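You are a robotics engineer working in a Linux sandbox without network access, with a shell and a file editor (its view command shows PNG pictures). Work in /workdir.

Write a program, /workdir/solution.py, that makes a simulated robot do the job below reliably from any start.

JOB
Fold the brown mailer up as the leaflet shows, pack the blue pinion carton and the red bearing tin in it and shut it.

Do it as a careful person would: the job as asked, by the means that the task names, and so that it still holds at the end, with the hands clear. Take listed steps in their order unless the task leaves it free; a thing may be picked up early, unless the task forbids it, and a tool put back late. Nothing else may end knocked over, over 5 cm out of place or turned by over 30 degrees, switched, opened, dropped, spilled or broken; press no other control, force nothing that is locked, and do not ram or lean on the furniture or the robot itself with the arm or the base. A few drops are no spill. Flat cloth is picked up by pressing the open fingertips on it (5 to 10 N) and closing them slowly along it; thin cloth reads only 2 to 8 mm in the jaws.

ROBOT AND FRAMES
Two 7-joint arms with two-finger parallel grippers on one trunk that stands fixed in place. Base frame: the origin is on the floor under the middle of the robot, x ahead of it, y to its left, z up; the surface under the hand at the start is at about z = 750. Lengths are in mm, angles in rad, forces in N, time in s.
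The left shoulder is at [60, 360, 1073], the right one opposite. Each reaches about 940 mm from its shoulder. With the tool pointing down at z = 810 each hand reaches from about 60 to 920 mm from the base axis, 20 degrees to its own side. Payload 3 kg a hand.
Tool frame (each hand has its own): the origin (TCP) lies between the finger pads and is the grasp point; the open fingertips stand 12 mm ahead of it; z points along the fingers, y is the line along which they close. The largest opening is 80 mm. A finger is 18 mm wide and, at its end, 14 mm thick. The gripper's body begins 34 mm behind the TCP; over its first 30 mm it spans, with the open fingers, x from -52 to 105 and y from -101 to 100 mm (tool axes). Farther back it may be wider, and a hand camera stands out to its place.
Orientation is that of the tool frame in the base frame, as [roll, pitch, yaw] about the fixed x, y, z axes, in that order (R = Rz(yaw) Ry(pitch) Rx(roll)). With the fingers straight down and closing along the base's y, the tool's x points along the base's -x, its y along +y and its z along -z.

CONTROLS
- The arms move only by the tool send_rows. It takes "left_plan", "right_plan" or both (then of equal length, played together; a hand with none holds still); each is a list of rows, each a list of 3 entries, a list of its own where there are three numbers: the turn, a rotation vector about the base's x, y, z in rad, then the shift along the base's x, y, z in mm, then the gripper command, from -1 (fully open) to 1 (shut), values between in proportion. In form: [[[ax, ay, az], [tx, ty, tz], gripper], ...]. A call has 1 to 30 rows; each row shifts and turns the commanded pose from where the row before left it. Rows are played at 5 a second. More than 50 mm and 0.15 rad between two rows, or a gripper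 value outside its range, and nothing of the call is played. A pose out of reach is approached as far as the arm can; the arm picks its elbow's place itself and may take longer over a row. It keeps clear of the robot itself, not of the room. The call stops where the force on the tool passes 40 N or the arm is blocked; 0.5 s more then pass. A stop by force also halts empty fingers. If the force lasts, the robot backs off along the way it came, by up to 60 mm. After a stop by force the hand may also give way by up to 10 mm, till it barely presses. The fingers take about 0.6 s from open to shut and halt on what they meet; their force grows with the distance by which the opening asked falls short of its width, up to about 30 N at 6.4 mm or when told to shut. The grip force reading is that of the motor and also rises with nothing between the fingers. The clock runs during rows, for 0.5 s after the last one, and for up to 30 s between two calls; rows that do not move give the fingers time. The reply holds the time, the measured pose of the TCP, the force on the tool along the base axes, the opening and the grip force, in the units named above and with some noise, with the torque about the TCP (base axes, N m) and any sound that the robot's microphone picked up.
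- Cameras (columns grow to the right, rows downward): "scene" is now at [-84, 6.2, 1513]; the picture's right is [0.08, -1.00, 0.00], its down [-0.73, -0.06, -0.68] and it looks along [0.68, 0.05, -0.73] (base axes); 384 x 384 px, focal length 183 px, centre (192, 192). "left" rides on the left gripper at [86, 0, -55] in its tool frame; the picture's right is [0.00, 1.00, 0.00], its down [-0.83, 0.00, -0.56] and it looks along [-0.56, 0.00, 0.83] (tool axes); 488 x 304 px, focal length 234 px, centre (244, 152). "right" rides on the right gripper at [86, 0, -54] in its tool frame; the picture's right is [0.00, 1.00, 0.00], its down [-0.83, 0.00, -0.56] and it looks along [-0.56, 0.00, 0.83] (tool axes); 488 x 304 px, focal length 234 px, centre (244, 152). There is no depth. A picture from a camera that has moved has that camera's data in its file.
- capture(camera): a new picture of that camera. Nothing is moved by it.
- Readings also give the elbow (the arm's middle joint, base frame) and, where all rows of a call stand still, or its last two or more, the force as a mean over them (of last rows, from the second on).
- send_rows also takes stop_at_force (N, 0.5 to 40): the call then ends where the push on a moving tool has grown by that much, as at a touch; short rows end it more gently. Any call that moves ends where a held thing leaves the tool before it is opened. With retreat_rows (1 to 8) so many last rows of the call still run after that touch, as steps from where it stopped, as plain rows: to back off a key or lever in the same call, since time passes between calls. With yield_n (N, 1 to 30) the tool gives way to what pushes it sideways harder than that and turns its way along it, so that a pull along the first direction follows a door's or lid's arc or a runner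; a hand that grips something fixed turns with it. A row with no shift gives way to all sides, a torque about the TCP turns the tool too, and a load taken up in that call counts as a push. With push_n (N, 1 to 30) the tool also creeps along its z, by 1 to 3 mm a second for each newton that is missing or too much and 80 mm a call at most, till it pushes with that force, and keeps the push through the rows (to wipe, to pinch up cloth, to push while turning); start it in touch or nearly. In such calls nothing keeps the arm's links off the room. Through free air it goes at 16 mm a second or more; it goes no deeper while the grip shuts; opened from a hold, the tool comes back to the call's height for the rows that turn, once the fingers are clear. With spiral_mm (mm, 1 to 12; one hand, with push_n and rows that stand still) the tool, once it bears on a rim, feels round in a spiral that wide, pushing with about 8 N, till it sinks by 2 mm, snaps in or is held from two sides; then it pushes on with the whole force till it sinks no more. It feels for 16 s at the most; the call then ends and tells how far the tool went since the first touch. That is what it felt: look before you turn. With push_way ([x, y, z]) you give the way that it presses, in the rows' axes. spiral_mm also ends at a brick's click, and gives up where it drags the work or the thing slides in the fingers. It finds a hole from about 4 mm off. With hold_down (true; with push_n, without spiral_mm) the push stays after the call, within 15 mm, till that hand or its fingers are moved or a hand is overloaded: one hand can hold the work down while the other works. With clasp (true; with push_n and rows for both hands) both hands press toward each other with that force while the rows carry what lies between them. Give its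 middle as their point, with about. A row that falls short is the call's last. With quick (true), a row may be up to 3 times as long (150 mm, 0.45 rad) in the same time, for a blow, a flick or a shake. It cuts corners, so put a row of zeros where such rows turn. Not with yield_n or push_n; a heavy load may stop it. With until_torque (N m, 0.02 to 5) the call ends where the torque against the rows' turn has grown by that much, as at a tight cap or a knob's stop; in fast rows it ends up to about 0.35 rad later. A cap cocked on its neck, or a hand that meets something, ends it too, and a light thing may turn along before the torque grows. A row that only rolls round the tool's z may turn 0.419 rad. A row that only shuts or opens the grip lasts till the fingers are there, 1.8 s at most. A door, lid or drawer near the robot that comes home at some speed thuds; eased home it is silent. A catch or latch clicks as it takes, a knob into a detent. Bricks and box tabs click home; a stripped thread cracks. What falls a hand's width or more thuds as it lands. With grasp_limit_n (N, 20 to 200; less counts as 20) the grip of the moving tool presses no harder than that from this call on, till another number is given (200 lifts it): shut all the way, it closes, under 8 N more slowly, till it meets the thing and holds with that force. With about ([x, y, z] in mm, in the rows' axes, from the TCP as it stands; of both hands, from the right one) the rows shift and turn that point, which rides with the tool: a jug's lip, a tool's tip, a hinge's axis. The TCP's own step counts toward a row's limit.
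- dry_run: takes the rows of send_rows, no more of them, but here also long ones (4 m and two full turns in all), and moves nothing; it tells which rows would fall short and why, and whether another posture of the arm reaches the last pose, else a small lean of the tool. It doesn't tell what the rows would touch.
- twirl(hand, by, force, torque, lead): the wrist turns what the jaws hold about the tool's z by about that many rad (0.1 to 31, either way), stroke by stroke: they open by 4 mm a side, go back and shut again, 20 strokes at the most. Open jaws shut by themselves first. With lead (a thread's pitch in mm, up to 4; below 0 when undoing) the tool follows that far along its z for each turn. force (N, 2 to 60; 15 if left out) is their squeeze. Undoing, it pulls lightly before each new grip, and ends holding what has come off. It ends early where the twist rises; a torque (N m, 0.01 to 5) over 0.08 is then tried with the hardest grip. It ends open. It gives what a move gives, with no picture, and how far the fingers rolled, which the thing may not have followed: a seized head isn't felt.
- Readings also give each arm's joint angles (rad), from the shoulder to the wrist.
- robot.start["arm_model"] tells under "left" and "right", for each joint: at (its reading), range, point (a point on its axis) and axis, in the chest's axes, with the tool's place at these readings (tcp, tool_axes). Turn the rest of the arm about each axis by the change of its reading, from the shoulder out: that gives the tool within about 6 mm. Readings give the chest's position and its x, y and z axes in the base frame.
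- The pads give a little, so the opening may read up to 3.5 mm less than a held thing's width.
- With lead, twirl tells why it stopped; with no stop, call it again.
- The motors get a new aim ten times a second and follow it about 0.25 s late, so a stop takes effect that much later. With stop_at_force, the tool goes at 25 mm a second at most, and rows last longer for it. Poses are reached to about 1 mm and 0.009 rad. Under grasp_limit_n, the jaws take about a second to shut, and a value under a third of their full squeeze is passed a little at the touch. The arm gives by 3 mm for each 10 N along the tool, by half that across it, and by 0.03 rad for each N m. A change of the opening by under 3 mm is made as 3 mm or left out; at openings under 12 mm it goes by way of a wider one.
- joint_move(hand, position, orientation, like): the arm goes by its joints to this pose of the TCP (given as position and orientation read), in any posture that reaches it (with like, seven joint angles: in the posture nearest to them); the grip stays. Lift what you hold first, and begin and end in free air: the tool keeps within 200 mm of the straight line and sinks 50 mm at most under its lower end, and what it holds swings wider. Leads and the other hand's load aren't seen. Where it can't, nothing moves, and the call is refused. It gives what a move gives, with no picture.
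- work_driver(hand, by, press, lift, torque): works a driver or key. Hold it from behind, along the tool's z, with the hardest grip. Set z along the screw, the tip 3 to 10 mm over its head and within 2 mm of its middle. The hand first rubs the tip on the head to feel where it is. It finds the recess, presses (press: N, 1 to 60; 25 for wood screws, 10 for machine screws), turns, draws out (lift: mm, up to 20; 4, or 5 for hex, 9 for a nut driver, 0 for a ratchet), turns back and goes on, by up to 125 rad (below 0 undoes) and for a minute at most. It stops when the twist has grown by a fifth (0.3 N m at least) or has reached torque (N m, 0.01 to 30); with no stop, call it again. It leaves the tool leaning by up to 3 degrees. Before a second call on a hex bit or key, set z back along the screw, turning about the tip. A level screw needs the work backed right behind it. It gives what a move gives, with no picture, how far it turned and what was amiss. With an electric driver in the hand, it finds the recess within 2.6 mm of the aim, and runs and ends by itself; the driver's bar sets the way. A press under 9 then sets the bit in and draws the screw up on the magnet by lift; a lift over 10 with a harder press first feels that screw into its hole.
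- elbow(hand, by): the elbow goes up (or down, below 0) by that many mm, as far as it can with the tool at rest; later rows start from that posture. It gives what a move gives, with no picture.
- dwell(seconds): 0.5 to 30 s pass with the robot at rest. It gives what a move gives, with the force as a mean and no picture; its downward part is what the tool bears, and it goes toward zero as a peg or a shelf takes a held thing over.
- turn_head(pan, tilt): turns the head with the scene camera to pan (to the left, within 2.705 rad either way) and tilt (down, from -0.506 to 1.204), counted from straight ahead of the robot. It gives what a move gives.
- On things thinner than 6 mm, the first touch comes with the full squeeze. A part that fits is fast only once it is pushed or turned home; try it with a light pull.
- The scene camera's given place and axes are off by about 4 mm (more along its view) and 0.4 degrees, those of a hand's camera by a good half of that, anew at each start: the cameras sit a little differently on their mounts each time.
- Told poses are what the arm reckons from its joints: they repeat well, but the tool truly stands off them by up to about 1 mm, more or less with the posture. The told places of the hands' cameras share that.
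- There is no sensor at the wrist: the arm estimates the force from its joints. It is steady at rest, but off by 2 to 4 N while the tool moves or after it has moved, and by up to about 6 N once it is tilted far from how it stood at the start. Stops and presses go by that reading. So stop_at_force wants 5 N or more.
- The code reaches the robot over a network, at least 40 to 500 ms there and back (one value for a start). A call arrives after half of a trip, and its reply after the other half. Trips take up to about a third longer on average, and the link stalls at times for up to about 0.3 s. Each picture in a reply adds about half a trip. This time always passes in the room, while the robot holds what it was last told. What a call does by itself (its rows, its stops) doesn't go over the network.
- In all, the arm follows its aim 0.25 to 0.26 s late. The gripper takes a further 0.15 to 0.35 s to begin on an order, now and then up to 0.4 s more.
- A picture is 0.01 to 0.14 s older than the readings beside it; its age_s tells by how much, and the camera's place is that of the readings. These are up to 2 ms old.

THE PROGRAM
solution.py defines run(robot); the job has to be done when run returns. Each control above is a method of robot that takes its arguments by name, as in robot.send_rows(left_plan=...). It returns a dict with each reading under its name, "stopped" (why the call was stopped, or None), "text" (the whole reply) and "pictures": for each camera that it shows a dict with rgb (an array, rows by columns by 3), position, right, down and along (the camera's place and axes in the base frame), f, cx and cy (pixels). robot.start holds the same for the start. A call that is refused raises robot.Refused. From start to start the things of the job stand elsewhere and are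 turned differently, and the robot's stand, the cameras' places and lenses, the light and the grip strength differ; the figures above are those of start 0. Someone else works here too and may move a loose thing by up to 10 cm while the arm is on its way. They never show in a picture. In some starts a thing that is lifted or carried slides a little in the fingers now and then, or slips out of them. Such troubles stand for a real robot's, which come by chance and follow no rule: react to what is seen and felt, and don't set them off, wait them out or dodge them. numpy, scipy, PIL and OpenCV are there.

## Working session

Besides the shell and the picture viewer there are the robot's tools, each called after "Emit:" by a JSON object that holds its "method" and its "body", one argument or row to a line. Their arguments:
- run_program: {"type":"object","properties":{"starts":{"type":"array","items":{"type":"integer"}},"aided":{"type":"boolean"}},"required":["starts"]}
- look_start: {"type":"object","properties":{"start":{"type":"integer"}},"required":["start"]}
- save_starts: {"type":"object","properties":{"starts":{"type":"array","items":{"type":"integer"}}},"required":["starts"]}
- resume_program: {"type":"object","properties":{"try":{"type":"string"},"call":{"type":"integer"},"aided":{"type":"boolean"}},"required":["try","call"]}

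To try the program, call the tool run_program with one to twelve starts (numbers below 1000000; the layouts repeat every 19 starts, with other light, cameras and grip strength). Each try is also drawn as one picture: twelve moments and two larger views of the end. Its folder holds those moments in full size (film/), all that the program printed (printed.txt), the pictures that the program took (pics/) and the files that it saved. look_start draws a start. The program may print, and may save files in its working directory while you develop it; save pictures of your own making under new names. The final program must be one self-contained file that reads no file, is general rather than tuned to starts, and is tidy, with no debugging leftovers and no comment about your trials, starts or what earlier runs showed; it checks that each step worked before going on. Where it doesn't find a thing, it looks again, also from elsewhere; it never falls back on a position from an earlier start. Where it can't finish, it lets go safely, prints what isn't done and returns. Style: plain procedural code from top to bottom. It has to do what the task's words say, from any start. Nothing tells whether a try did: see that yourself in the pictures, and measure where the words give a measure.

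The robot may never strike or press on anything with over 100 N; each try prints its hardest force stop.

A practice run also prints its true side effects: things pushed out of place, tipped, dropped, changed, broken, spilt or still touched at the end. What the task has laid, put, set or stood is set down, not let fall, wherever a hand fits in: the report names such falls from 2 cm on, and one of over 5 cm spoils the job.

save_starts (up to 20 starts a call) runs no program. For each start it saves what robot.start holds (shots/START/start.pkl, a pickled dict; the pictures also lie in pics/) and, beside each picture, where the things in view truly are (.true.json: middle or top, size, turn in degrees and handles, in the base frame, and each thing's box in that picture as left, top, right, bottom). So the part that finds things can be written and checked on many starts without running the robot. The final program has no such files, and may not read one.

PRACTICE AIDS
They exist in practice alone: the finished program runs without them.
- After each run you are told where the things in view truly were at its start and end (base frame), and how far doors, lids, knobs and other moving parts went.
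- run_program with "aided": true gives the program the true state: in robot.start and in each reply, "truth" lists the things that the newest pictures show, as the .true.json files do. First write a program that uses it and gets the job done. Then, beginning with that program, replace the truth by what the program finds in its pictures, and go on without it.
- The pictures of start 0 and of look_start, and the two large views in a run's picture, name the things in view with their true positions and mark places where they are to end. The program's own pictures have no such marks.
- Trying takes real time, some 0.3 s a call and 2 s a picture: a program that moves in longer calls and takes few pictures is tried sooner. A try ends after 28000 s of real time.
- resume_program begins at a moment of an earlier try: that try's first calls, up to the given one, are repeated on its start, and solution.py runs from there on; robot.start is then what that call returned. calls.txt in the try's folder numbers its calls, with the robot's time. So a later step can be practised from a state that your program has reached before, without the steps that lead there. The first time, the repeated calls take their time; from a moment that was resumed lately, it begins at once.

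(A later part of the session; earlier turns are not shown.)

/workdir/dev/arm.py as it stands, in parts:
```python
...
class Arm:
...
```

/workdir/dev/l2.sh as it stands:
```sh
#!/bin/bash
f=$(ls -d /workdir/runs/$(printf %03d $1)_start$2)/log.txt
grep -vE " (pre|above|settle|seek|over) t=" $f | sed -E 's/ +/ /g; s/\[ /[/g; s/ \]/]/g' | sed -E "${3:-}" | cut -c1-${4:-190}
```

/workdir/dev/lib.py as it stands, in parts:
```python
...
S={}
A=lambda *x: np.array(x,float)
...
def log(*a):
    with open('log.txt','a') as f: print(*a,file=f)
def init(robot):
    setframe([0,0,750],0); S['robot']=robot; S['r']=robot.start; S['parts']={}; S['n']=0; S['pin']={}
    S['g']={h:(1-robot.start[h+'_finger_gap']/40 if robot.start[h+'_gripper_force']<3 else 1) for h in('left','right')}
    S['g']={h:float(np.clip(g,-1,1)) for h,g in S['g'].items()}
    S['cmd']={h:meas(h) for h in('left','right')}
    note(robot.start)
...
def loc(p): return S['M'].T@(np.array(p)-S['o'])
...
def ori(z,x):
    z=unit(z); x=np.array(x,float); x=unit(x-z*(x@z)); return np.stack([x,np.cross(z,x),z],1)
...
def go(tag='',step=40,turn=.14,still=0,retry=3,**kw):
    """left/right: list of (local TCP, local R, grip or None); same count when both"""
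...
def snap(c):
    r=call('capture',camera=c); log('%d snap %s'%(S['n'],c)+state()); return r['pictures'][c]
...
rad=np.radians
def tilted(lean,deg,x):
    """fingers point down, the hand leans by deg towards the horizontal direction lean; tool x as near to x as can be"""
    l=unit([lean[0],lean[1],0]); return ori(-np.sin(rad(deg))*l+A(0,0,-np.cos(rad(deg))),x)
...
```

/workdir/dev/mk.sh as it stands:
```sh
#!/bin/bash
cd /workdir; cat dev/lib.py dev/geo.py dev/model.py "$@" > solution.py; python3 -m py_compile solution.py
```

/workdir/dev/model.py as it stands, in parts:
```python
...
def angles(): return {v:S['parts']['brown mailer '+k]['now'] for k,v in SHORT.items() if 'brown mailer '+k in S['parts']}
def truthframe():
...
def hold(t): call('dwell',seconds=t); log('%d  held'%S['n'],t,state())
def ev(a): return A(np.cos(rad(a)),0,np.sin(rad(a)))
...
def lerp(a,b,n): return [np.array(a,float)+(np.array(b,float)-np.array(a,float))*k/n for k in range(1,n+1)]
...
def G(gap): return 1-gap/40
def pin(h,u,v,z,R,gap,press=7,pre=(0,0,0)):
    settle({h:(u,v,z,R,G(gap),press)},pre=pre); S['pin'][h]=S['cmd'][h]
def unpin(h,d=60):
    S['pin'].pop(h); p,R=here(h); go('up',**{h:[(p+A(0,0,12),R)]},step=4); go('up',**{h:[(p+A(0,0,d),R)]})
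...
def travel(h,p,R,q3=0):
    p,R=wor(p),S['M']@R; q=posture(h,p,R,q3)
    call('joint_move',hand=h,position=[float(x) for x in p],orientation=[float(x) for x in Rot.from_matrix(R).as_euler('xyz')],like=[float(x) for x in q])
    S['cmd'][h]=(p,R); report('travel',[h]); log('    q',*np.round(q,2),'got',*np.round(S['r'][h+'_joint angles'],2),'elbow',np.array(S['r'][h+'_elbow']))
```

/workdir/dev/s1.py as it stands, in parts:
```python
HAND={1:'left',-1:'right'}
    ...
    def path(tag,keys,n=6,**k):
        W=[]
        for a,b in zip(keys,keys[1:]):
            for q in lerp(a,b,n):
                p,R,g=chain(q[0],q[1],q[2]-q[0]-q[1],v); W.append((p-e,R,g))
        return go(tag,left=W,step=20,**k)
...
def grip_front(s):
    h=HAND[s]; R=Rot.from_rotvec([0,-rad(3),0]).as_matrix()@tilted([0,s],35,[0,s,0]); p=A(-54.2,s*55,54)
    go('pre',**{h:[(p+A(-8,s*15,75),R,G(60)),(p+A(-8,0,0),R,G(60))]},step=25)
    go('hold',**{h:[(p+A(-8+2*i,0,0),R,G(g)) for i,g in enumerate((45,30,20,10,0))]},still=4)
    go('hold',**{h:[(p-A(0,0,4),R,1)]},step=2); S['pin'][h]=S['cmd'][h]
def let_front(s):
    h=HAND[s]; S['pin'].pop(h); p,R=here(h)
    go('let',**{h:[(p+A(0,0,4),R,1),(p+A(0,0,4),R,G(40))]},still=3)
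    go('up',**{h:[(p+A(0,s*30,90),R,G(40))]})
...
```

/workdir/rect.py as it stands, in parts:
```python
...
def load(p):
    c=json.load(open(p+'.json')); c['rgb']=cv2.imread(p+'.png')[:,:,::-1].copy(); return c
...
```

View /workdir/m.png

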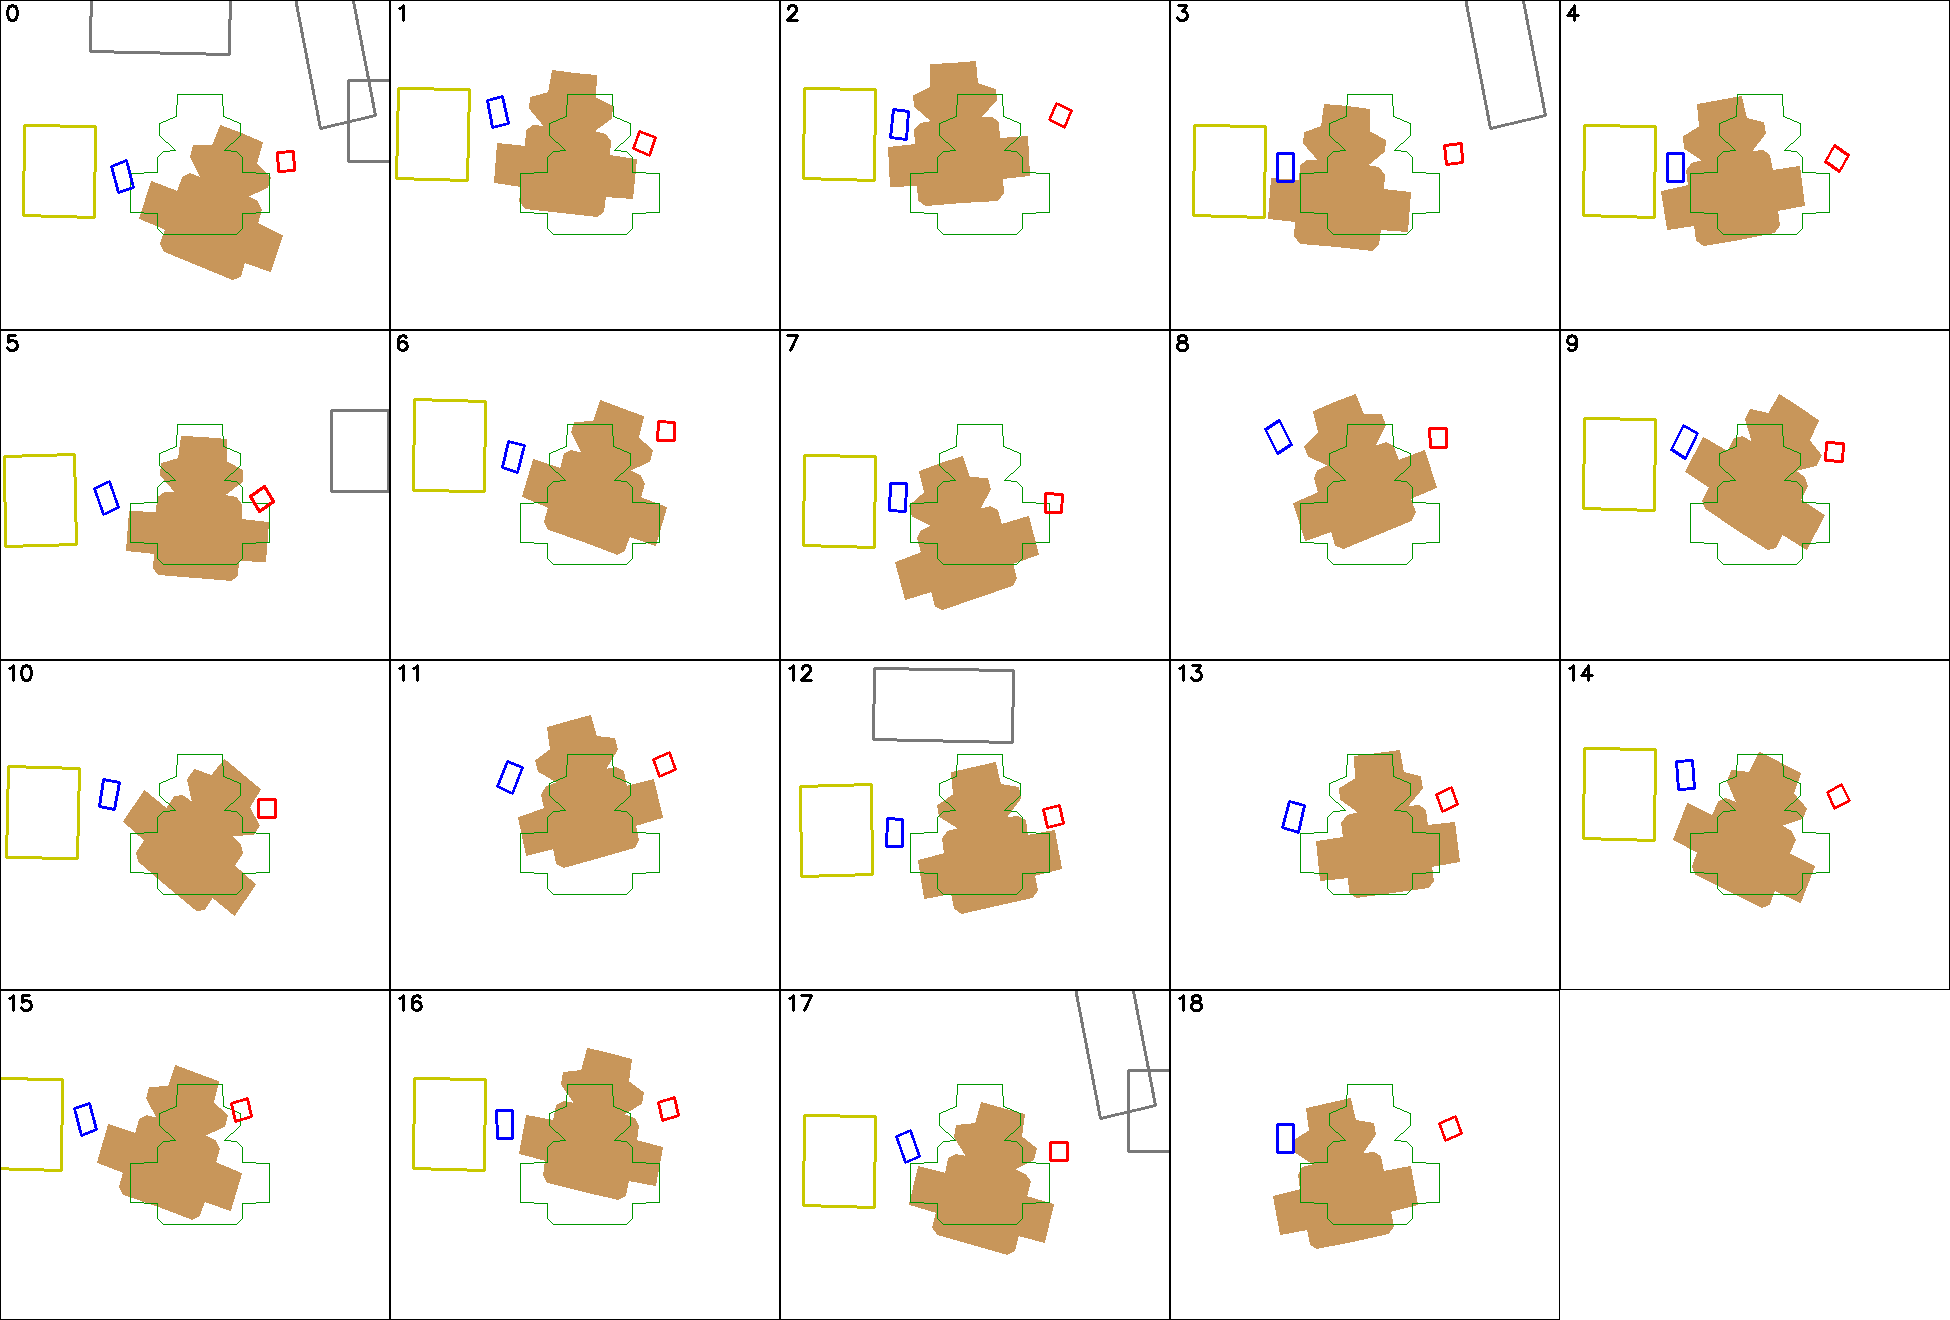

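```bash
cd /workdir; cat > dev/s3.py <<'E'

def pack(s,name,height,width):
    h=HAND[s]; t=S['parts'][name]; c=loc(t['centre']); c[2]=0
    a=rad(t['yaw'])-np.arctan2(S['M'][1,0],S['M'][0,0])
    a=(a+np.pi/2)%np.pi-np.pi/2 if s>0 else np.pi/2
    R=tilted([1,0],0,[-np.cos(a),-np.sin(a),0]); z=height-9+12; g=G(width+16)
    travel(h,c+A(0,0,150),R); snap(h)
    go('down',**{h:[(c+A(0,0,150),R,g),(c+A(0,0,z),R,g)]},step=25,still=1)
    go('grip',**{h:[(c+A(0,0,z),R,1)]},still=2); w=S['r'][h+'_finger_gap']
    q=A(3,s*28,0); Q=tilted([0,-s],5,[-1,0,0])
    go('carry',**{h:[(c+A(0,0,115),R,1),(A(0,c[1],115),V,1),(q+A(0,0,115),Q,1),(q+A(0,0,40.5),Q,1)]},step=20,still=2)
    go('let',**{h:[(q+A(0,-s*1.5,40.5),Q,G(width+4))]},still=3)
    go('up',**{h:[(q+A(0,-s*4,70),Q,G(width+4)),(q+A(0,0,130),V,G(width+4))]},step=20); snap(h); log('   at',loc(S['parts'][name]['centre']),S['parts'][name]['yaw'],S['parts'][name]['tilt'])
    go('away',**{h:[(A(0,s*260,200),V,-1)]})
LH=A(52.3,0,62.5)
def tuck_pose(s,l,t,gap=0,back=0,press=0):
    """l: direction of the lid, t: fold of the tuck"""
    z=-(np.cos(rad(60))*ev(l+t)+np.sin(rad(60))*A(0,s,0))
    return LH+A(0,s*55,0)+(99.6-press)*ev(l)+34*ev(l+t)-back*z,ori(z,ev(l+t)),G(gap)
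def wing_push(s,l,w,out=0,gap=None):
    n=ev(l+90); vv=A(0,s,0); c,sn=np.cos(rad(w)),np.sin(rad(w))
    R=ori(-(np.cos(rad(22))*vv+np.sin(rad(22))*ev(l)),ev(l))
    r,edge=(44,14) if w<=90 else (30,0)
    up=r*sn-(1.5+out)*c
    gap=55 if w<115 else 2*(up-5.8)
    P=LH+s*A(0,72,0)+62*ev(l)+(r*c+(1.5+out)*sn)*vv+up*n
    return P-(gap/2+edge)*n-R@A(8.8,0,12),R,G(gap)
def wing(s,l=90,wmax=157):
    h=HAND[s]; P=lambda *a,**k:wing_push(s,l,*a,**k)
    p,R,g=P(0,12); travel(h,p+A(0,s*70,40),R)
    go('pre',**{h:[(p+A(0,s*70,40),R,g),(p+A(0,s*40,0),R,g),P(0,12)]},step=25,still=1)
    go('wing',**{h:[P(w) for w in(0,15,30,45,60,75,90)]},step=10)
    go('wing',**{h:[P(w) for w in(105,120)]},step=6,still=2)
    for w in(135,147,wmax): go('wing',**{h:[P(w)]},step=3,still=2)
    hold(2)
    go('back',**{h:[P(w) for w in(147,135,120,105)]+[P(90,15),(P(90,15)[0]+A(0,s*90,60),R,g)]},step=6,still=1)
def take_tuck(s):
    h=HAND[s]; an=angles(); l=an['B']+an['Lid']; t=an['tuck']; P=lambda *a,**k:tuck_pose(s,*a,**k)
    p,R,g=P(l,t,50,70); travel(h,p,R)
    go('pre',**{h:[P(l,t,50,70),P(l,t,50)]},step=20)
    go('shut',**{h:[P(l,t,g) for g in(35,20,10,0)]},still=4)
    return l,t
def tuck_path(s,keys,**k):
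    h=HAND[s]
    for a,b in zip(keys,keys[1:]): go('tuck',**{h:[tuck_pose(s,*q) for q in lerp(a,b,6)]},step=10,still=1)
def press_lid(s,l,t):
    h=HAND[s]
    for p in(3,5): go('press',**{h:[tuck_pose(s,l,t,press=p)]},step=2,still=1)
    S['pin'][h]=S['cmd'][h]
def let_tuck(s,l,t):
    h=HAND[s]; S['pin'].pop(h); P=lambda *a,**k:tuck_pose(s,l,t,*a,**k)
    go('let',**{h:[P(),P(50)]},still=3)
    go('off',**{h:[P(50,70),P(50,140)]})
def shut_pose(l,t,gap=80,out=0):
    R=tilted([-1,0],15,[0,-1,0]); r,edge=(42,14) if l+t<=195 else (28,0)
    P=LH+99.6*ev(l)+r*ev(l+t)+(1.5+out)*ev(l+t-90)+A(0,-15,0); y=ev(15)
    if gap is None:
        gap=((LH+1.5*ev(l-90)-P)@ev(l-90))/(y@ev(l-90))
    return P+(gap/2+edge)*y-12*R[:,2],R,G(gap)
def lid_pose(l,r,gap):
    R=tilted([-1,0],15,[0,-1,0])
    return LH+r*ev(l)+1.5*ev(l-90)+A(0,-15,0)-gap/2*ev(15)-12*R[:,2],R,G(gap)
def shut():
    an=angles(); l=an['B']+an['Lid']; t=an['tuck']; h='right'
    R=tilted([0,1],20,[0,1,0]); travel('left',A(0,130,140),R); pin('left',0,88,64,R,0,6)
    p,R,g=shut_pose(l,t,out=10); travel(h,p+A(0,0,50),R)
    go('pre',right=[(p+A(0,0,50),R,g),(p,R,g)],step=20)
    go('shut',right=[shut_pose(*q) for q in lerp((l,t),(112,82),5)],step=8,still=1)
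    go('shut',right=[shut_pose(*q) for q in lerp((112,82),(138,112),6)],step=8,still=1)
    go('shut',right=[shut_pose(*q) for q in lerp((138,112),(152,112),3)],step=5,still=1)
    go('shut',right=[shut_pose(*q) for q in lerp((152,112),(159,109),2)],step=5,still=1)
    p,R,g=shut_pose(159,109,None); gap=40*(1-g); r=(p+12*R[:,2]+gap/2*ev(15)-LH)@ev(159); log('   gap',gap,'r',r)
    go('take',right=[shut_pose(159,109,q) for q in np.linspace(80,gap,12)],still=3)
    go('free',right=[lid_pose(159,r,q) for q in np.linspace(gap,80,12)],still=3)
    for l in(166,173,178,181,184): go('down',right=[lid_pose(l,r,80)],step=3,still=1)
    up('right',60); hold(3); unpin('left')
E
cat > dev/e19.py <<'E'

def run(robot):
    init(robot); truthframe(); snap('scene')
    go('away',right=[(A(0,-260,200),V,-1)])
    pack(1,'blue pinion carton',18,48); truthframe()
    pack(-1,'red bearing tin',17,50); truthframe()
    travel('right',A(-62,-70,150),Rot.from_rotvec([0,-rad(3),0]).as_matrix()@tilted([0,-1],35,[0,-1,0]))
    grip_front(-1)
    travel('left',A(90,100,260),tilted([0,1],20,[0,1,0])); snap('left'); truthframe()
    l,t=take_tuck(1); tuck_path(1,[(l,t),(l,100),(60,55),(108,42),(90,42)]); press_lid(1,90,42); let_front(-1)
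    wing(-1); snap('right'); let_tuck(1,90,42); snap('left'); truthframe()
    l,t=take_tuck(-1); tuck_path(-1,[(l,t),(90,45)]); press_lid(-1,90,45)
    wing(1); snap('left'); let_tuck(-1,90,45); snap('right'); truthframe()
    shut(); snap('right'); hold(10)
E
dev/mk.sh dev/s1.py dev/s2.py dev/s3.py dev/e19.py
```

```text
(no output)
```

Emit:
{"method": "resume_program", "body": {
  "try": "034_start5",
  "call": 204,
  "aided": true
}}

```text
start 5: the program crashed; ended at 509 s after 2 calls; force stops 0; side effects: none; picture: runs/036_start5/film.png
truly, at the start (base frame, mm): brown mailer middle [434.0, -8.0, 751.0], turned -94.0 degrees; blue pinion carton middle [538.0, 269.0, 759.0], turned 21.0 degrees; brown mailer inside top [438.0, -8.0, 753.0], turned -94.0 degrees; red bearing tin middle [535.0, -203.0, 758.0], turned -56.0 degrees; brown mailer left inner wall middle [447.0, 172.0, 751.0], turned to -0.0 degrees (shut 90.0, open 0.0); brown mailer left wall top middle [444.0, 140.0, 751.0], turned to -0.0 degrees (shut 90.0, open 0.0); brown mailer left back ear middle [521.0, 89.0, 751.0], turned to 0.0 degrees (shut 90.0, open 0.0); brown mailer left outer wall middle [442.0, 106.0, 751.0], turned to -0.0 degrees (shut 90.0, open 0.0); brown mailer left lid wing middle [603.0, 75.0, 751.0], turned to 0.0 degrees (shut 90.0, open 0.0); brown mailer right lid wing middle [589.0, -113.0, 751.0], turned to 0.0 degrees (shut 90.0, open 0.0); parts scale middle [665.0, -500.0, 759.0], turned -90.0 degrees; yellow club t-shirt middle [511.0, 462.0, 802.0], its own corners (two of the hem, then the upper outer ends) [[631.0, 483.0, 805.0], [628.0, 418.0, 800.0], [541.0, 391.0, 801.0], [545.0, 534.0, 803.0]], the middle of its top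 edge [636.0, 462.0, 799.0], 27% lying open; brown mailer right back ear middle [507.0, -116.0, 751.0], turned to 0.0 degrees (shut 90.0, open 0.0); brown mailer right inner wall middle [421.0, -188.0, 751.0], turned to -0.0 degrees (shut 90.0, open 0.0); brown mailer left front ear middle [361.0, 100.0, 751.0], turned to -0.0 degrees (shut 90.0, open 0.0); folded yellow club t-shirt middle [531.0, 469.0, 781.0], turned -89.0 degrees
truly, at the end (base frame, mm): brown mailer middle [433.0, -9.0, 751.0], turned -92.0 degrees; brown mailer inside top [437.0, -9.0, 753.0], turned -92.0 degrees; red bearing tin middle [535.0, -203.0, 758.0], turned -56.0 degrees; brown mailer left wall top middle [436.0, 71.0, 812.0], turned to 91.7 degrees (shut 90.0, open 0.0); brown mailer left outer wall middle [437.0, 75.0, 782.0], turned to 89.5 degrees (shut 90.0, open 0.0); brown mailer front wall middle [381.0, -7.0, 782.0], turned to 89.2 degrees (shut 90.0, open 0.0); brown mailer left lid wing middle [526.0, 82.0, 846.0], turned to -1.1 degrees (shut 90.0, open 0.0); brown mailer lid middle [522.0, -12.0, 846.0], turned to -46.6 degrees (shut 90.0, open 0.0); brown mailer back wall middle [485.0, -11.0, 782.0], turned to 89.2 degrees (shut 90.0, open 0.0); brown mailer right wall top middle [430.0, -89.0, 813.0], turned to 79.5 degrees (shut 90.0, open 0.0); brown mailer right front ear middle [401.0, -88.0, 781.0], turned to 89.4 degrees (shut 90.0, open 0.0); brown mailer right inner wall middle [430.0, -85.0, 784.0], turned to 99.7 degrees (shut 90.0, open 0.0); brown mailer right outer wall middle [430.0, -92.0, 782.0], turned to 89.6 degrees (shut 90.0, open 0.0); brown mailer tuck flap middle [571.0, -14.0, 904.0], turned to 20.3 degrees (shut 90.0, open 0.0); brown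 mailer right lid wing middle [519.0, -107.0, 846.0], turned to -1.3 degrees (shut 90.0, open 0.0); brown mailer right back ear middle [459.0, -90.0, 781.0], turned to 89.4 degrees (shut 90.0, open 0.0)
truly, parts that move: brown mailer left inner wall turns from 90 (shut) to 0 (open) degrees: -0 at the start, -0 to 87.6 on the way, 87.6 at the end; brown mailer left wall top turns from 90 (shut) to 0 (open) degrees: -0 at the start, -0 to 91.7 on the way, 91.7 at the end; brown mailer left back ear turns from 90 (shut) to 0 (open) degrees: 0 at the start, 0 to 0 on the way, 0 at the end; brown mailer left outer wall turns from 90 (shut) to 0 (open) degrees: -0 at the start, -0 to 89.5 on the way, 89.5 at the end; brown mailer left lid wing turns from 90 (shut) to 0 (open) degrees: 0 at the start, -1.1 to 0 on the way, -1.1 at the end; brown mailer right lid wing turns from 90 (shut) to 0 (open) degrees: 0 at the start, -1.3 to 0 on the way, -1.3 at the end; brown mailer right back ear turns from 90 (shut) to 0 (open) degrees: 0 at the start, 0 to 89.4 on the way, 89.4 at the end; brown mailer right inner wall turns from 90 (shut) to 0 (open) degrees: -0 at the start, -0 to 99.7 on the way, 99.7 at the end
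Traceback (most recent call last):
  File "solution.py", line 550, in run
    pack(1,'blue pinion carton',18,48); truthframe()
    ~~~~^^^^^^^^^^^^^^^^^^^^^^^^^^^^^^
  File "solution.py", line 472, in pack
    h=HAND[s]; t=S['parts'][name]; c=loc(t['centre']); c[2]=0
                 ~~~~~~~~~~^^^^^^
KeyError: 'blue pinion carton'
```

```bash
cd /workdir; dev/l2.sh 36 5 '/^ q /d; s/ (F|[lr](fe|be|O|T|I))=-?[0-9]+//g; s/ e\[[^]]*\]//; s/ t=[0-9]+//; s/\.[0-9]?([] ])/\1/g' 130
```

```text
frame 433 -8 -2 n=12 res 0.5
1 snap scene B=89 Lid=-47 lw=-1 rw=-1 | -0 -0 1 y0 t0
2 away r p[0 -260 200] F[1 0 -0] g79 B=89 Lid=-47 tuck=20 lw=-1 rw=-1 | -0 -0 1 y0 t0
```

```bash
cd /workdir; python3 - <<'E'
s=open('dev/e19.py').read()
s=s.replace("go('away',right=[(A(0,-260,200),V,-1)])","go('away',right=[(A(0,-260,200),V,-1)]); travel('left',A(90,270,200),V); snap('left'); snap('right')")
open('dev/e19.py','w').write(s)
E
dev/mk.sh dev/s1.py dev/s2.py dev/s3.py dev/e19.py
```

```text
(no output)
```

Emit:
{"method": "resume_program", "body": {
  "try": "034_start5",
  "call": 204,
  "aided": true
}}

```text
start 5: the program ran to its end; ended at 755 s after 97 calls; force stops 0; side effects: none; picture: runs/037_start5/film.png
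truly, at the start (base frame, mm): brown mailer middle [434.0, -8.0, 751.0], turned -94.0 degrees; blue pinion carton middle [538.0, 269.0, 759.0], turned 21.0 degrees; brown mailer inside top [438.0, -8.0, 753.0], turned -94.0 degrees; red bearing tin middle [535.0, -203.0, 758.0], turned -56.0 degrees; brown mailer left inner wall middle [447.0, 172.0, 751.0], turned to -0.0 degrees (shut 90.0, open 0.0); brown mailer left wall top middle [444.0, 140.0, 751.0], turned to -0.0 degrees (shut 90.0, open 0.0); brown mailer left back ear middle [521.0, 89.0, 751.0], turned to 0.0 degrees (shut 90.0, open 0.0); brown mailer left outer wall middle [442.0, 106.0, 751.0], turned to -0.0 degrees (shut 90.0, open 0.0); brown mailer left lid wing middle [603.0, 75.0, 751.0], turned to 0.0 degrees (shut 90.0, open 0.0); brown mailer right lid wing middle [589.0, -113.0, 751.0], turned to 0.0 degrees (shut 90.0, open 0.0); parts scale middle [665.0, -500.0, 759.0], turned -90.0 degrees; yellow club t-shirt middle [511.0, 462.0, 802.0], its own corners (two of the hem, then the upper outer ends) [[631.0, 483.0, 805.0], [628.0, 418.0, 800.0], [541.0, 391.0, 801.0], [545.0, 534.0, 803.0]], the middle of its top edge [636.0, 462.0, 799.0], 27% lying open; brown mailer right back ear middle [507.0, -116.0, 751.0], turned to 0.0 degrees (shut 90.0, open 0.0); brown mailer right inner wall middle [421.0, -188.0, 751.0], turned to -0.0 degrees (shut 90.0, open 0.0); brown mailer left front ear middle [361.0, 100.0, 751.0], turned to -0.0 degrees (shut 90.0, open 0.0); folded yellow club t-shirt middle [531.0, 469.0, 781.0], turned -89.0 degrees
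truly, at the end (base frame, mm): brown mailer middle [452.0, -15.0, 751.0], turned -93.0 degrees; blue pinion carton middle [455.0, 14.0, 762.0], turned -2.0 degrees; brown mailer inside top [456.0, -16.0, 753.0], turned -93.0 degrees; red bearing tin middle [453.0, -43.0, 761.0], turned -147.0 degrees; brown mailer left lid wing middle [482.0, 56.0, 860.0], turned to 87.8 degrees (shut 90.0, open 0.0); brown mailer tuck flap middle [474.0, -17.0, 927.0], turned to 49.2 degrees (shut 90.0, open 0.0); brown mailer left wall top middle [457.0, 65.0, 813.0], turned to 89.5 degrees (shut 90.0, open 0.0); brown mailer left front ear middle [428.0, 66.0, 781.0], turned to 89.4 degrees (shut 90.0, open 0.0); brown mailer left outer wall middle [457.0, 68.0, 782.0], turned to 89.5 degrees (shut 90.0, open 0.0); brown mailer left inner wall middle [457.0, 61.0, 783.0], turned to 89.8 degrees (shut 90.0, open 0.0); brown mailer lid middle [500.0, -18.0, 862.0], turned to 5.9 degrees (shut 90.0, open 0.0); brown mailer front wall middle [401.0, -13.0, 782.0], turned to 89.6 degrees (shut 90.0, open 0.0); brown mailer right lid wing middle [474.0, -88.0, 860.0], turned to 90.8 degrees (shut 90.0, open 0.0); brown mailer back wall middle [504.0, -18.0, 782.0], turned to 89.3 degrees (shut 90.0, open 0.0); brown mailer right wall top middle [448.0, -95.0, 813.0], turned to 76.9 degrees (shut 90.0, open 0.0); brown mailer right inner wall middle [448.0, -92.0, 784.0], turned to 102.2 degrees (shut 90.0, open 0.0)
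truly, parts that move: brown mailer left inner wall turns from 90 (shut) to 0 (open) degrees: -0 at the start, -0 to 89.8 on the way, 89.8 at the end; brown mailer left wall top turns from 90 (shut) to 0 (open) degrees: -0 at the start, -0 to 91.7 on the way, 89.5 at the end; brown mailer left back ear turns from 90 (shut) to 0 (open) degrees: 0 at the start, 0 to 0 on the way, 0 at the end; brown mailer left outer wall turns from 90 (shut) to 0 (open) degrees: -0 at the start, -0 to 89.8 on the way, 89.5 at the end; brown mailer left lid wing turns from 90 (shut) to 0 (open) degrees: 0 at the start, -1.1 to 158.7 on the way, 87.8 at the end; brown mailer right lid wing turns from 90 (shut) to 0 (open) degrees: 0 at the start, -16.9 to 156.8 on the way, 90.8 at the end; brown mailer right back ear turns from 90 (shut) to 0 (open) degrees: 0 at the start, 0 to 89.4 on the way, 89.4 at the end; brown mailer right inner wall turns from 90 (shut) to 0 (open) degrees: -0 at the start, -0 to 102.2 on the way, 102.2 at the end
```

```bash
cd /workdir; dev/l2.sh 37 5 '/^ q /d; s/ (F|[lr](fe|be|O|T|I))=-?[0-9]+//g; s/ e\[[^]]*\]//; s/ t=[0-9]+//; s/\.[0-9]?([] ])/\1/g' 130
```

```text
frame 433 -8 -2 n=12 res 0.5
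1 snap scene B=89 Lid=-47 lw=-1 rw=-1 | -0 -0 1 y0 t0
2 away r p[0 -260 200] F[1 0 -0] g79 B=89 Lid=-47 tuck=20 lw=-1 rw=-1 | -0 -0 1 y0 t0
3 travel l p[90 269 199] F[-1 -0 -0] g39 tuck=20 lw=-1 rw=-1 | -0 -0 1 y0 t0
4 snap left lw=-1 rw=-1 | -0 -0 1 y0 t0
5 snap right tuck=20 lw=-1 rw=-1 | -0 -0 1 y0 t0
6 travel l p[93 282 149] F[-0 -0 0] g39 tuck=20 lw=-1 rw=-1 | -0 -0 1 y0 t0
7 snap left B=89 Lid=-47 tuck=20 lw=-1 rw=-1 | -0 -0 1 y0 t0
8 down l p[93 282 20] F[0 0 0] g64 B=89 Lid=-47 tuck=20 lw=-1 rw=-1 | -0 -0 1 y0 t0
9 grip l p[92 282 20] F[0 0 0] g47 B=89 Lid=-47 tuck=20 lw=-1 rw=-1 | -0 -0 1 y0 t0
10 carry l p[2 28 40] F[-0 1 -0] g47 B=89 Lid=-47 tuck=20 lw=-1 rw=-1 | -0 -0 1 y0 t0
11 let l p[2 27 40] F[-0 1 0] g52 B=89 Lid=-47 tuck=20 lw=-1 rw=-1 | -0 1 1 y0 t0
12 up l p[2 29 130] F[-0 0 -0] g52 B=89 Lid=-47 tuck=20 lw=-1 rw=-1 | -0 1 1 y0 t0
13 snap left B=89 Lid=-47 tuck=20 lw=-1 | -0 1 1 y0 t0
 at [2 30 12] -2 0
14 away l p[-1 260 200] F[-0 -0 0] g80 lw=-1 rw=-1 | -0 1 1 y0 t0
frame 433 -7 -2 n=7 res 0.5
15 travel r p[109 -190 149] F[0 0 0] g79 B=89 Lid=-47 tuck=20 lw=-1 rw=-1 | -0 -0 1 y0 t0
16 snap right B=89 Lid=-47 tuck=20 lw=-1 rw=-1 | -0 -0 1 y0 t0
17 down r p[109 -190 19] F[0 -0 -0] g65 B=89 Lid=-47 tuck=20 lw=-1 rw=-1 | -0 -0 1 y0 t0
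18 grip r p[109 -190 19] F[0 -0 0] g48 B=89 Lid=-47 tuck=20 lw=-1 rw=-1 | -0 -0 1 y0 t0
19 carry r p[3 -27 40] F[1 -0 -0] g48 B=89 Lid=-47 rw=-1 | -0 -0 1 y0 t0
20 carry r p[3 -27 40] F[1 -0 -0] g48 B=89 Lid=-47 rw=-1 | -0 -0 1 y0 t0
21 let r p[3 -26 40] F[1 -0 -0] g53 B=89 Lid=-47 rw=-1 | -0 -1 1 y0 t0
22 up r p[3 -27 130] F[-0 0 -0] g53 B=89 Lid=-47 tuck=20 rw=-1 | -0 -1 1 y0 t0
23 snap right B=89 Lid=-47 tuck=20 rw=-1 | -0 -1 1 y0 t0
 at [2 -28 11] -146 0
24 away r p[0 -259 200] F[0 -0 -1] g79 lw=-1 rw=-1 | -0 -1 1 y0 t0
frame 432 -9 -2 n=7 res 0.5
25 travel r p[-61 -70 149] F[0 -0 1] g79 B=89 Lid=-47 rw=-1 | 0 0 1 y0 t0
27 hold r p[-54 -55 54] F[-0 0 1] g2 B=89 Lid=-46 rw=-1 | -1 1 3 y0 t2
28 hold r p[-54 -55 54] F[-2 -1 13] g2 B=89 Lid=-46 rw=-1 | -1 1 3 y0 t2
29 travel l p[89 99 259] F[-1 -0 0] g80 B=89 tuck=20 rw=-1 | -1 1 3 y0 t1
30 snap left B=89 tuck=20 rw=-1 | -1 1 3 y0 t1
frame 431 -8 -2 n=11 res 1.2
31 travel l p[155 116 192] F[-2 -0 2] g80 B=89 tuck=20 lw=-1 | 1 0 3 y0 t2
33 shut l p[139 55 161] F[-2 -1 2] g2 B=89 Lid=-48 tuck=20 lw=-1 | 1 0 3 y0 t2
34 tuck l p[97 55 152] F[0 1 5] g2 B=90 Lid=-45 tuck=98 lw=-1 | 2 0 1 y0 t0
35 tuck l p[87 55 179] F[0 1 0] g2 B=91 Lid=-33 tuck=56 lw=-1 rw=-1 | 2 0 3 y0 t1
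36 tuck l p[-4 56 177] F[9 2 9] g2 B=85 Lid=20 tuck=45 lw=-1 rw=-17 | -0 1 4 y1 t3
37 tuck l p[29 55 187] F[0 0 2] g2 B=89 Lid=1 tuck=41 lw=-1 rw=-4 | 1 0 2 y0 t1
38 press l p[29 55 185] F[0 1 5] g2 B=89 Lid=2 tuck=41 lw=-1 rw=-4 | 2 0 1 y0 t0
39 press l p[29 55 185] F[0 1 11] g2 B=89 Lid=2 tuck=42 lw=-1 rw=-4 | 2 0 1 y0 t0
40 let r p[-52 -56 53] F[0 -0 1] g39 B=89 Lid=2 tuck=42 lw=-1 rw=-4 | 1 0 1 y0 t0
41 up r p[-53 -86 140] F[-0 0 1] g39 Lid=1 tuck=42 lw=-1 rw=-4 | 1 -1 1 y0 t0
42 travel r p[107 -200 160] F[-0 -0 0] g39 B=90 Lid=1 tuck=42 lw=-1 rw=-4 | 1 -1 2 y0 t0
44 wing r p[50 -88 120] F[-0 -2 0] g54 B=90 Lid=1 tuck=42 lw=-1 rw=90 | 1 -1 2 y0 t0
45 wing r p[46 -72 121] F[-1 -1 0] g42 B=90 Lid=1 tuck=43 lw=-1 rw=121 | 1 -1 2 y0 t0
46 wing r p[46 -67 121] F[-1 -1 1] g33 B=90 Lid=1 tuck=43 lw=-1 rw=134 | 2 -1 2 y0 t0
47 wing r p[46 -63 121] F[-1 -1 2] g23 B=90 Lid=1 tuck=43 lw=-1 rw=146 | 2 -1 2 y0 t0
48 wing r p[47 -59 121] F[-0 -0 1] g15 B=90 Lid=1 tuck=43 lw=-1 rw=157 | 2 -1 2 y0 t0
49 held 2 B=90 Lid=1 tuck=43 lw=-1 rw=157 | 2 -1 2 y0 t0
50 back r p[49 -192 181] F[-1 1 2] g55 B=90 Lid=1 tuck=42 lw=-1 rw=91 | 2 -1 2 y0 t0
51 snap right B=90 Lid=1 tuck=42 lw=-1 rw=91 | 2 -1 2 y0 t0
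52 let l p[29 54 186] F[0 -0 2] g49 B=90 Lid=1 tuck=41 lw=-1 rw=91 | 2 -1 1 y0 t0
53 off l p[-17 175 239] F[-1 -0 1] g49 B=90 Lid=1 tuck=41 lw=-1 rw=91 | 2 -1 1 y0 t0
54 snap left B=90 Lid=1 tuck=41 lw=-1 rw=91 | 2 -1 1 y0 t0
frame 432 -9 -1 n=9 res 0.5
55 travel r p[4 -115 213] F[-1 0 1] g55 B=90 Lid=1 tuck=41 lw=-1 rw=91 | 0 0 1 y-0 t0
57 shut r p[27 -54 187] F[-0 1 1] g2 B=90 Lid=1 tuck=41 lw=-1 rw=91 | 0 0 1 y-0 t0
58 tuck r p[28 -54 186] F[-0 1 1] g2 B=90 tuck=44 lw=-1 rw=91 | 1 0 2 y-0 t0
59 press r p[28 -54 185] F[-1 0 8] g2 B=90 tuck=46 lw=-1 rw=91 | 1 0 2 y-0 t0
60 press r p[28 -54 185] F[-0 0 11] g2 B=90 tuck=46 lw=-1 rw=91 | 1 0 2 y-0 t0
61 travel l p[107 200 160] F[-1 -1 2] g49 B=90 tuck=47 lw=-1 rw=91 | 1 0 2 y-0 t0
63 wing l p[50 88 121] F[-0 1 2] g54 B=90 tuck=47 lw=90 rw=91 | 0 0 2 y1 t0
64 wing l p[46 72 121] F[-2 0 2] g41 B=90 tuck=47 lw=119 rw=91 | 1 0 2 y-0 t0
65 wing l p[46 66 120] F[-3 -0 1] g32 B=90 tuck=47 lw=132 rw=91 | 1 0 2 y-0 t0
66 wing l p[46 62 121] F[-1 0 2] g24 B=90 tuck=47 lw=143 rw=91 | 1 0 2 y-0 t0
67 wing l p[47 60 121] F[0 2 3] g13 B=90 tuck=46 lw=159 rw=91 | 0 0 2 y-0 t0
68 held 2 B=90 tuck=46 lw=159 rw=91 | 0 0 2 y-0 t0
69 back l p[48 192 182] F[-1 -0 2] g55 B=90 Lid=-1 tuck=47 lw=92 rw=91 | 1 0 2 y-0 t0
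70 snap left B=90 Lid=-1 tuck=47 lw=92 rw=91 | 1 0 2 y-0 t0
71 let r p[28 -54 185] F[-0 1 2] g49 B=90 tuck=45 lw=92 rw=91 | 1 0 1 y-0 t0
72 off r p[-21 -175 235] F[-1 0 0] g49 tuck=45 lw=92 rw=91 | 1 0 1 y-0 t0
73 snap right B=90 tuck=45 lw=92 rw=91 | 1 0 1 y-0 t0
frame 433 -8 -1 n=9 res 0.5
74 travel l p[-0 129 139] F[-2 -0 1] g55 B=90 tuck=45 lw=92 rw=91 | 0 -0 1 y-0 t0
77 press l p[0 86 76] F[-7 0 14] g0 B=85 Lid=20 tuck=45 lw=91 rw=91 | 9 -1 3 y1 t1
78 travel r p[78 -14 275] F[-0 -0 0] g49 B=84 Lid=20 tuck=45 lw=91 rw=91 | 10 -1 2 y1 t1
80 shut r p[28 -14 181] F[0 -0 2] g79 B=87 Lid=21 tuck=73 lw=86 rw=91 | 14 -4 1 y-3 t0 (row 11: the arm would meet the other arm; 
81 shut r p[27 -14 181] F[-0 0 2] g79 B=87 Lid=21 tuck=73 lw=86 rw=91 | 14 -5 1 y-3 t0 (row 1: the arm would meet the other arm; s
82 shut r p[27 -14 181] F[-0 0 2] g79 B=87 Lid=21 tuck=73 lw=86 rw=91 | 14 -5 1 y-3 t0 (row 1: the arm would meet the other arm; s
83 shut r p[27 -14 181] F[-0 0 2] g79 B=87 Lid=21 tuck=73 lw=86 rw=91 | 14 -5 1 y-3 t0 (row 1: the arm would meet the other arm; s
 gap 48.423930742488096 r 52.72658663349023
84 take r p[27 -14 181] F[-0 0 2] g79 B=87 Lid=21 tuck=73 lw=86 rw=91 | 14 -5 1 y-3 t0 (row 1: the arm would meet the other arm; s
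85 free r p[27 -14 181] F[-1 1 1] g48 B=88 Lid=21 tuck=69 lw=87 rw=91 | 20 -6 1 y-1 t0 (row 1: the arm would meet the other arm; s
86 down r p[28 -15 181] F[-1 1 0] g80 B=88 Lid=22 tuck=70 lw=88 rw=91 | 19 -6 1 y-1 t0
87 down r p[28 -15 181] F[-1 1 0] g80 B=88 Lid=22 tuck=70 lw=88 rw=91 | 19 -6 1 y-1 t0
88 down r p[27 -15 180] F[-0 1 1] g79 B=88 Lid=22 tuck=70 lw=88 rw=91 | 19 -6 1 y-1 t0
89 down r p[27 -15 180] F[-0 1 1] g79 B=88 Lid=22 tuck=70 lw=88 rw=91 | 19 -6 1 y-1 t0
90 down r p[27 -15 180] F[-0 1 1] g79 B=88 Lid=22 tuck=70 lw=88 rw=91 | 19 -6 1 y-1 t0
91 down r p[27 -15 180] F[-0 1 1] g79 B=88 Lid=22 tuck=70 lw=88 rw=91 | 19 -6 1 y-1 t0
92 up r p[28 -14 240] F[0 0 0] g80 B=89 Lid=22 tuck=49 lw=88 rw=91 | 19 -6 1 y-1 t0
93 held 3 B=89 Lid=22 tuck=49 lw=88 rw=91 | 19 -6 1 y-1 t0
94 up l p[-0 88 81] F[-1 0 1] g0 B=89 Lid=6 tuck=49 lw=88 rw=91 | 19 -6 1 y-1 t0
95 up l p[-0 87 129] F[-0 -1 0] g0 B=89 Lid=6 tuck=49 lw=88 rw=91 | 19 -6 1 y-1 t0
96 snap right B=89 Lid=6 tuck=49 lw=88 rw=91 | 19 -6 1 y-1 t0
97 held 10 B=89 Lid=6 tuck=49 lw=88 rw=91 | 19 -6 1 y-1 t0
```

```bash
cd /workdir; cat dev/arm.py; grep -h "would meet" runs/*/log.txt | sed -E 's/.*\(row/(row/' | sort | uniq -c | head -5; grep -l "would meet" runs/*/log.txt; python3 - <<'E'
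import json,pickle,sys,numpy as np
sys.path.insert(0,'dev'); from arm import *
np.set_printoptions(precision=2,suppress=True,linewidth=200)
st=pickle.load(open('shots/5/start.pkl','rb'))
for l in open('runs/037_start5/calls.jsonl'):
    c=json.loads(l)
    if c['n'] in(79,80):
        a={h:Arm(st,h) for h in('left','right')}
        for h in a: a[h].q=np.array(c[h+'_joint angles']); print(h,a[h].q,c[h+'_elbow'],c[h+'_position'])
        print(gap(a['left'],a['right'],(43,85,80,45,55)))
E
```

```text
import numpy as np
from scipy.spatial.transform import Rotation as Rot
def rv(a,t):
    K=np.array([[0,-a[2],a[1]],[a[2],0,-a[0]],[-a[1],a[0],0]]); return np.eye(3)+np.sin(t)*K+(1-np.cos(t))*K@K
class Arm:
    def __init__(s,start,h):
        m=start['arm_model'][h]; s.c=np.array(start['chest position']); s.q0=np.array(m['at']); s.q=np.array(start[h+'_joint angles'])
        s.P=np.array(m['point'])+s.c; s.A=np.array(m['axis']); s.A/=np.linalg.norm(s.A,axis=1)[:,None]; s.t=np.array(m['tcp'])+s.c; s.R=np.array(m['tool_axes']).T; s.rng=np.array(m['range'])
    def fk(s,q):
        R=np.eye(3);t=np.zeros(3);P=[];A=[]
        for i in range(7):
            P.append(R@s.P[i]+t);A.append(R@s.A[i]); r=rv(s.A[i],q[i]-s.q0[i]); t=R@(s.P[i]-r@s.P[i])+t; R=R@r
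        return R@s.t+t,R@s.R,np.array(P),np.array(A)
    def ik(s,p,R,n=8):
        q=s.q.copy()
        for _ in range(n):
            t,Q,P,A=s.fk(q); e=np.r_[(p-t)/300,Rot.from_matrix(R@Q.T).as_rotvec()]
            J=np.vstack([np.cross(A,t-P).T/300,A.T])
            free=np.ones(7,bool)
            for k in range(2):
                d=np.zeros(7); Jf=J[:,free]; d[free]=Jf.T@np.linalg.solve(Jf@Jf.T+1e-4*np.eye(6),e)
                free&=~(((q+d<s.rng[:,0])|(q+d>s.rng[:,1])))
            q=np.clip(q+np.clip(d,-.3,.3),s.rng[:,0],s.rng[:,1])
            if np.abs(e).max()<2e-4: break
        s.q=q; return np.abs(e).max()
    def spheres(s,b=(70,45,55,48,55)):
        t,R,P,A=s.fk(s.q); w=P[4]; back=A[4]; side=A[5]
        if (P[3]-w)@back<0: back=-back
        S=[(*(w+side*b[0]+back*k),b[1]) for k in(0,60,120)]+[(*(w+side*30+back*190),b[4]),(*(w+back*260),60),(*P[3],65),(*w,b[2])]
        S+=[(*(t-R[:,2]*k),b[3]) for k in(135,175,215)]
        H=[(*(t-R[:,2]*70+R[:,1]*k),b[3]-3) for k in(-58,0,58)]
        return np.array(S),np.array(H)
def gap(a,b,par=(70,45,55,48,55)):
    (Sa,Ha),(Sb,Hb)=a.spheres(par),b.spheres(par)
    f=lambda X,Y:(np.linalg.norm(X[:,None,:3]-Y[None,:,:3],axis=2)-X[:,None,3]-Y[None,:,3]).min()
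    return min(f(Sa,np.vstack([Sb,Hb])),f(Ha,Sb))
if __name__=='__main__':
    import pickle,json,copy
    st=pickle.load(open('/workdir/shots/5/start.pkl','rb')); V=np.diag([-1.,1,-1]); o=np.array([500,-50,950.]); D=[]
    for ry,ly,dz,az,k,b,why in json.load(open('/workdir/runs/017_start5/probe.json')):
        if 'other' not in why or k<5: continue
        R,L=Arm(st,'right'),Arm(st,'left'); R.ik(o,Rot.from_euler('z',ry,degrees=True).as_matrix()@V,40)
        L.ik(o+[b*np.cos(np.radians(az)),b*np.sin(np.radians(az)),dz],Rot.from_euler('z',ly,degrees=True).as_matrix()@V,40); D.append((L,R,az,dz))
    from scipy.optimize import least_squares
    r=least_squares(lambda p:[gap(a,b,p) for a,b,*_ in D],[70,45,55,48,55],loss='soft_l1',f_scale=5,max_nfev=15)
    print(r.x.round(),r.fun.round().reshape(-1,6)[:12],r.fun.std())
      1 (row 10: the arm would meet the other arm; short by 8.0 mm and 0.0 rad)
      1 (row 11: the arm would meet the other arm; short by 3.0 mm and 0.0 rad)
      1 (row 11: the arm would meet the other arm; short by 4.0 mm a
      1 (row 11: the arm would meet the other arm; short by 4.0 mm and 0.0 rad)
      1 (row 11: the arm would meet the other arm; short by 6.0 mm a
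runs/011_start12/log.txt
runs/015_start12/log.txt
runs/015_start13/log.txt
runs/016_start5/log.txt
runs/018_start12/log.txt
runs/018_start13/log.txt
runs/018_start5/log.txt
runs/020_start17/log.txt
runs/037_start5/log.txt
left [ 0.29  0.27  0.38  2.53  0.93  0.22 -1.86] [203.9, 285.0, 1356.1] [436.3, 78.0, 825.7]
right [ 0.56  0.09  0.09  2.29 -0.32  0.58 -0.64] [148.9, -295.0, 1379.9] [511.9, -26.4, 975.4]
54.72643419670388
left [ 0.28  0.28  0.39  2.53  0.94  0.23 -1.87] [206.1, 285.8, 1356.1] [436.8, 79.3, 823.8]
right [ 0.6   0.08  0.11  2.43 -0.41  0.47 -0.49] [144.1, -292.0, 1381.0] [461.3, -24.1, 931.8]
40.26491148897733
```

```bash
cd /workdir; ls runs/037_start5/film runs/037_start5/pics | tr '\n' ' '; python3 -c "
import cv2,glob,numpy as np
f=sorted(glob.glob('runs/037_start5/film/*.png')); p=sorted(glob.glob('runs/037_start5/pics/*t.png'))
a=[cv2.resize(cv2.imread(x)[90:330,60:330],(488,434),interpolation=cv2.INTER_CUBIC) for x in f[-4:-1]]
b=[cv2.imread(x)[::-1,::-1] for x in p[-6:]]
cv2.imwrite('m.png',np.vstack([np.hstack(a),np.hstack(b[:3]),np.hstack(b[3:])]))"
```

```text
runs/037_start5/film: 00_505s.png 01_506s.png 02_534s.png 03_534s.png 04_562s.png 05_592s.png 06_624s.png 07_659s.png 08_696s.png 09_696s.png 10_733s.png 11_755s.png  runs/037_start5/pics: 259_left.json 259_left.png 260_scene.json 260_scene.png 263_left.json 263_left.png 264_right.json 264_right.png 266_left.json 266_left.png 273_left.json 273_left.png 276_right.json 276_right.png 283_right.json 283_right.png 291_left.json 291_left.png 314_right.json 314_right.png 317_left.json 317_left.png 334_left.json 334_left.png 337_right.json 337_right.png 362_right.json 362_right.png 
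```

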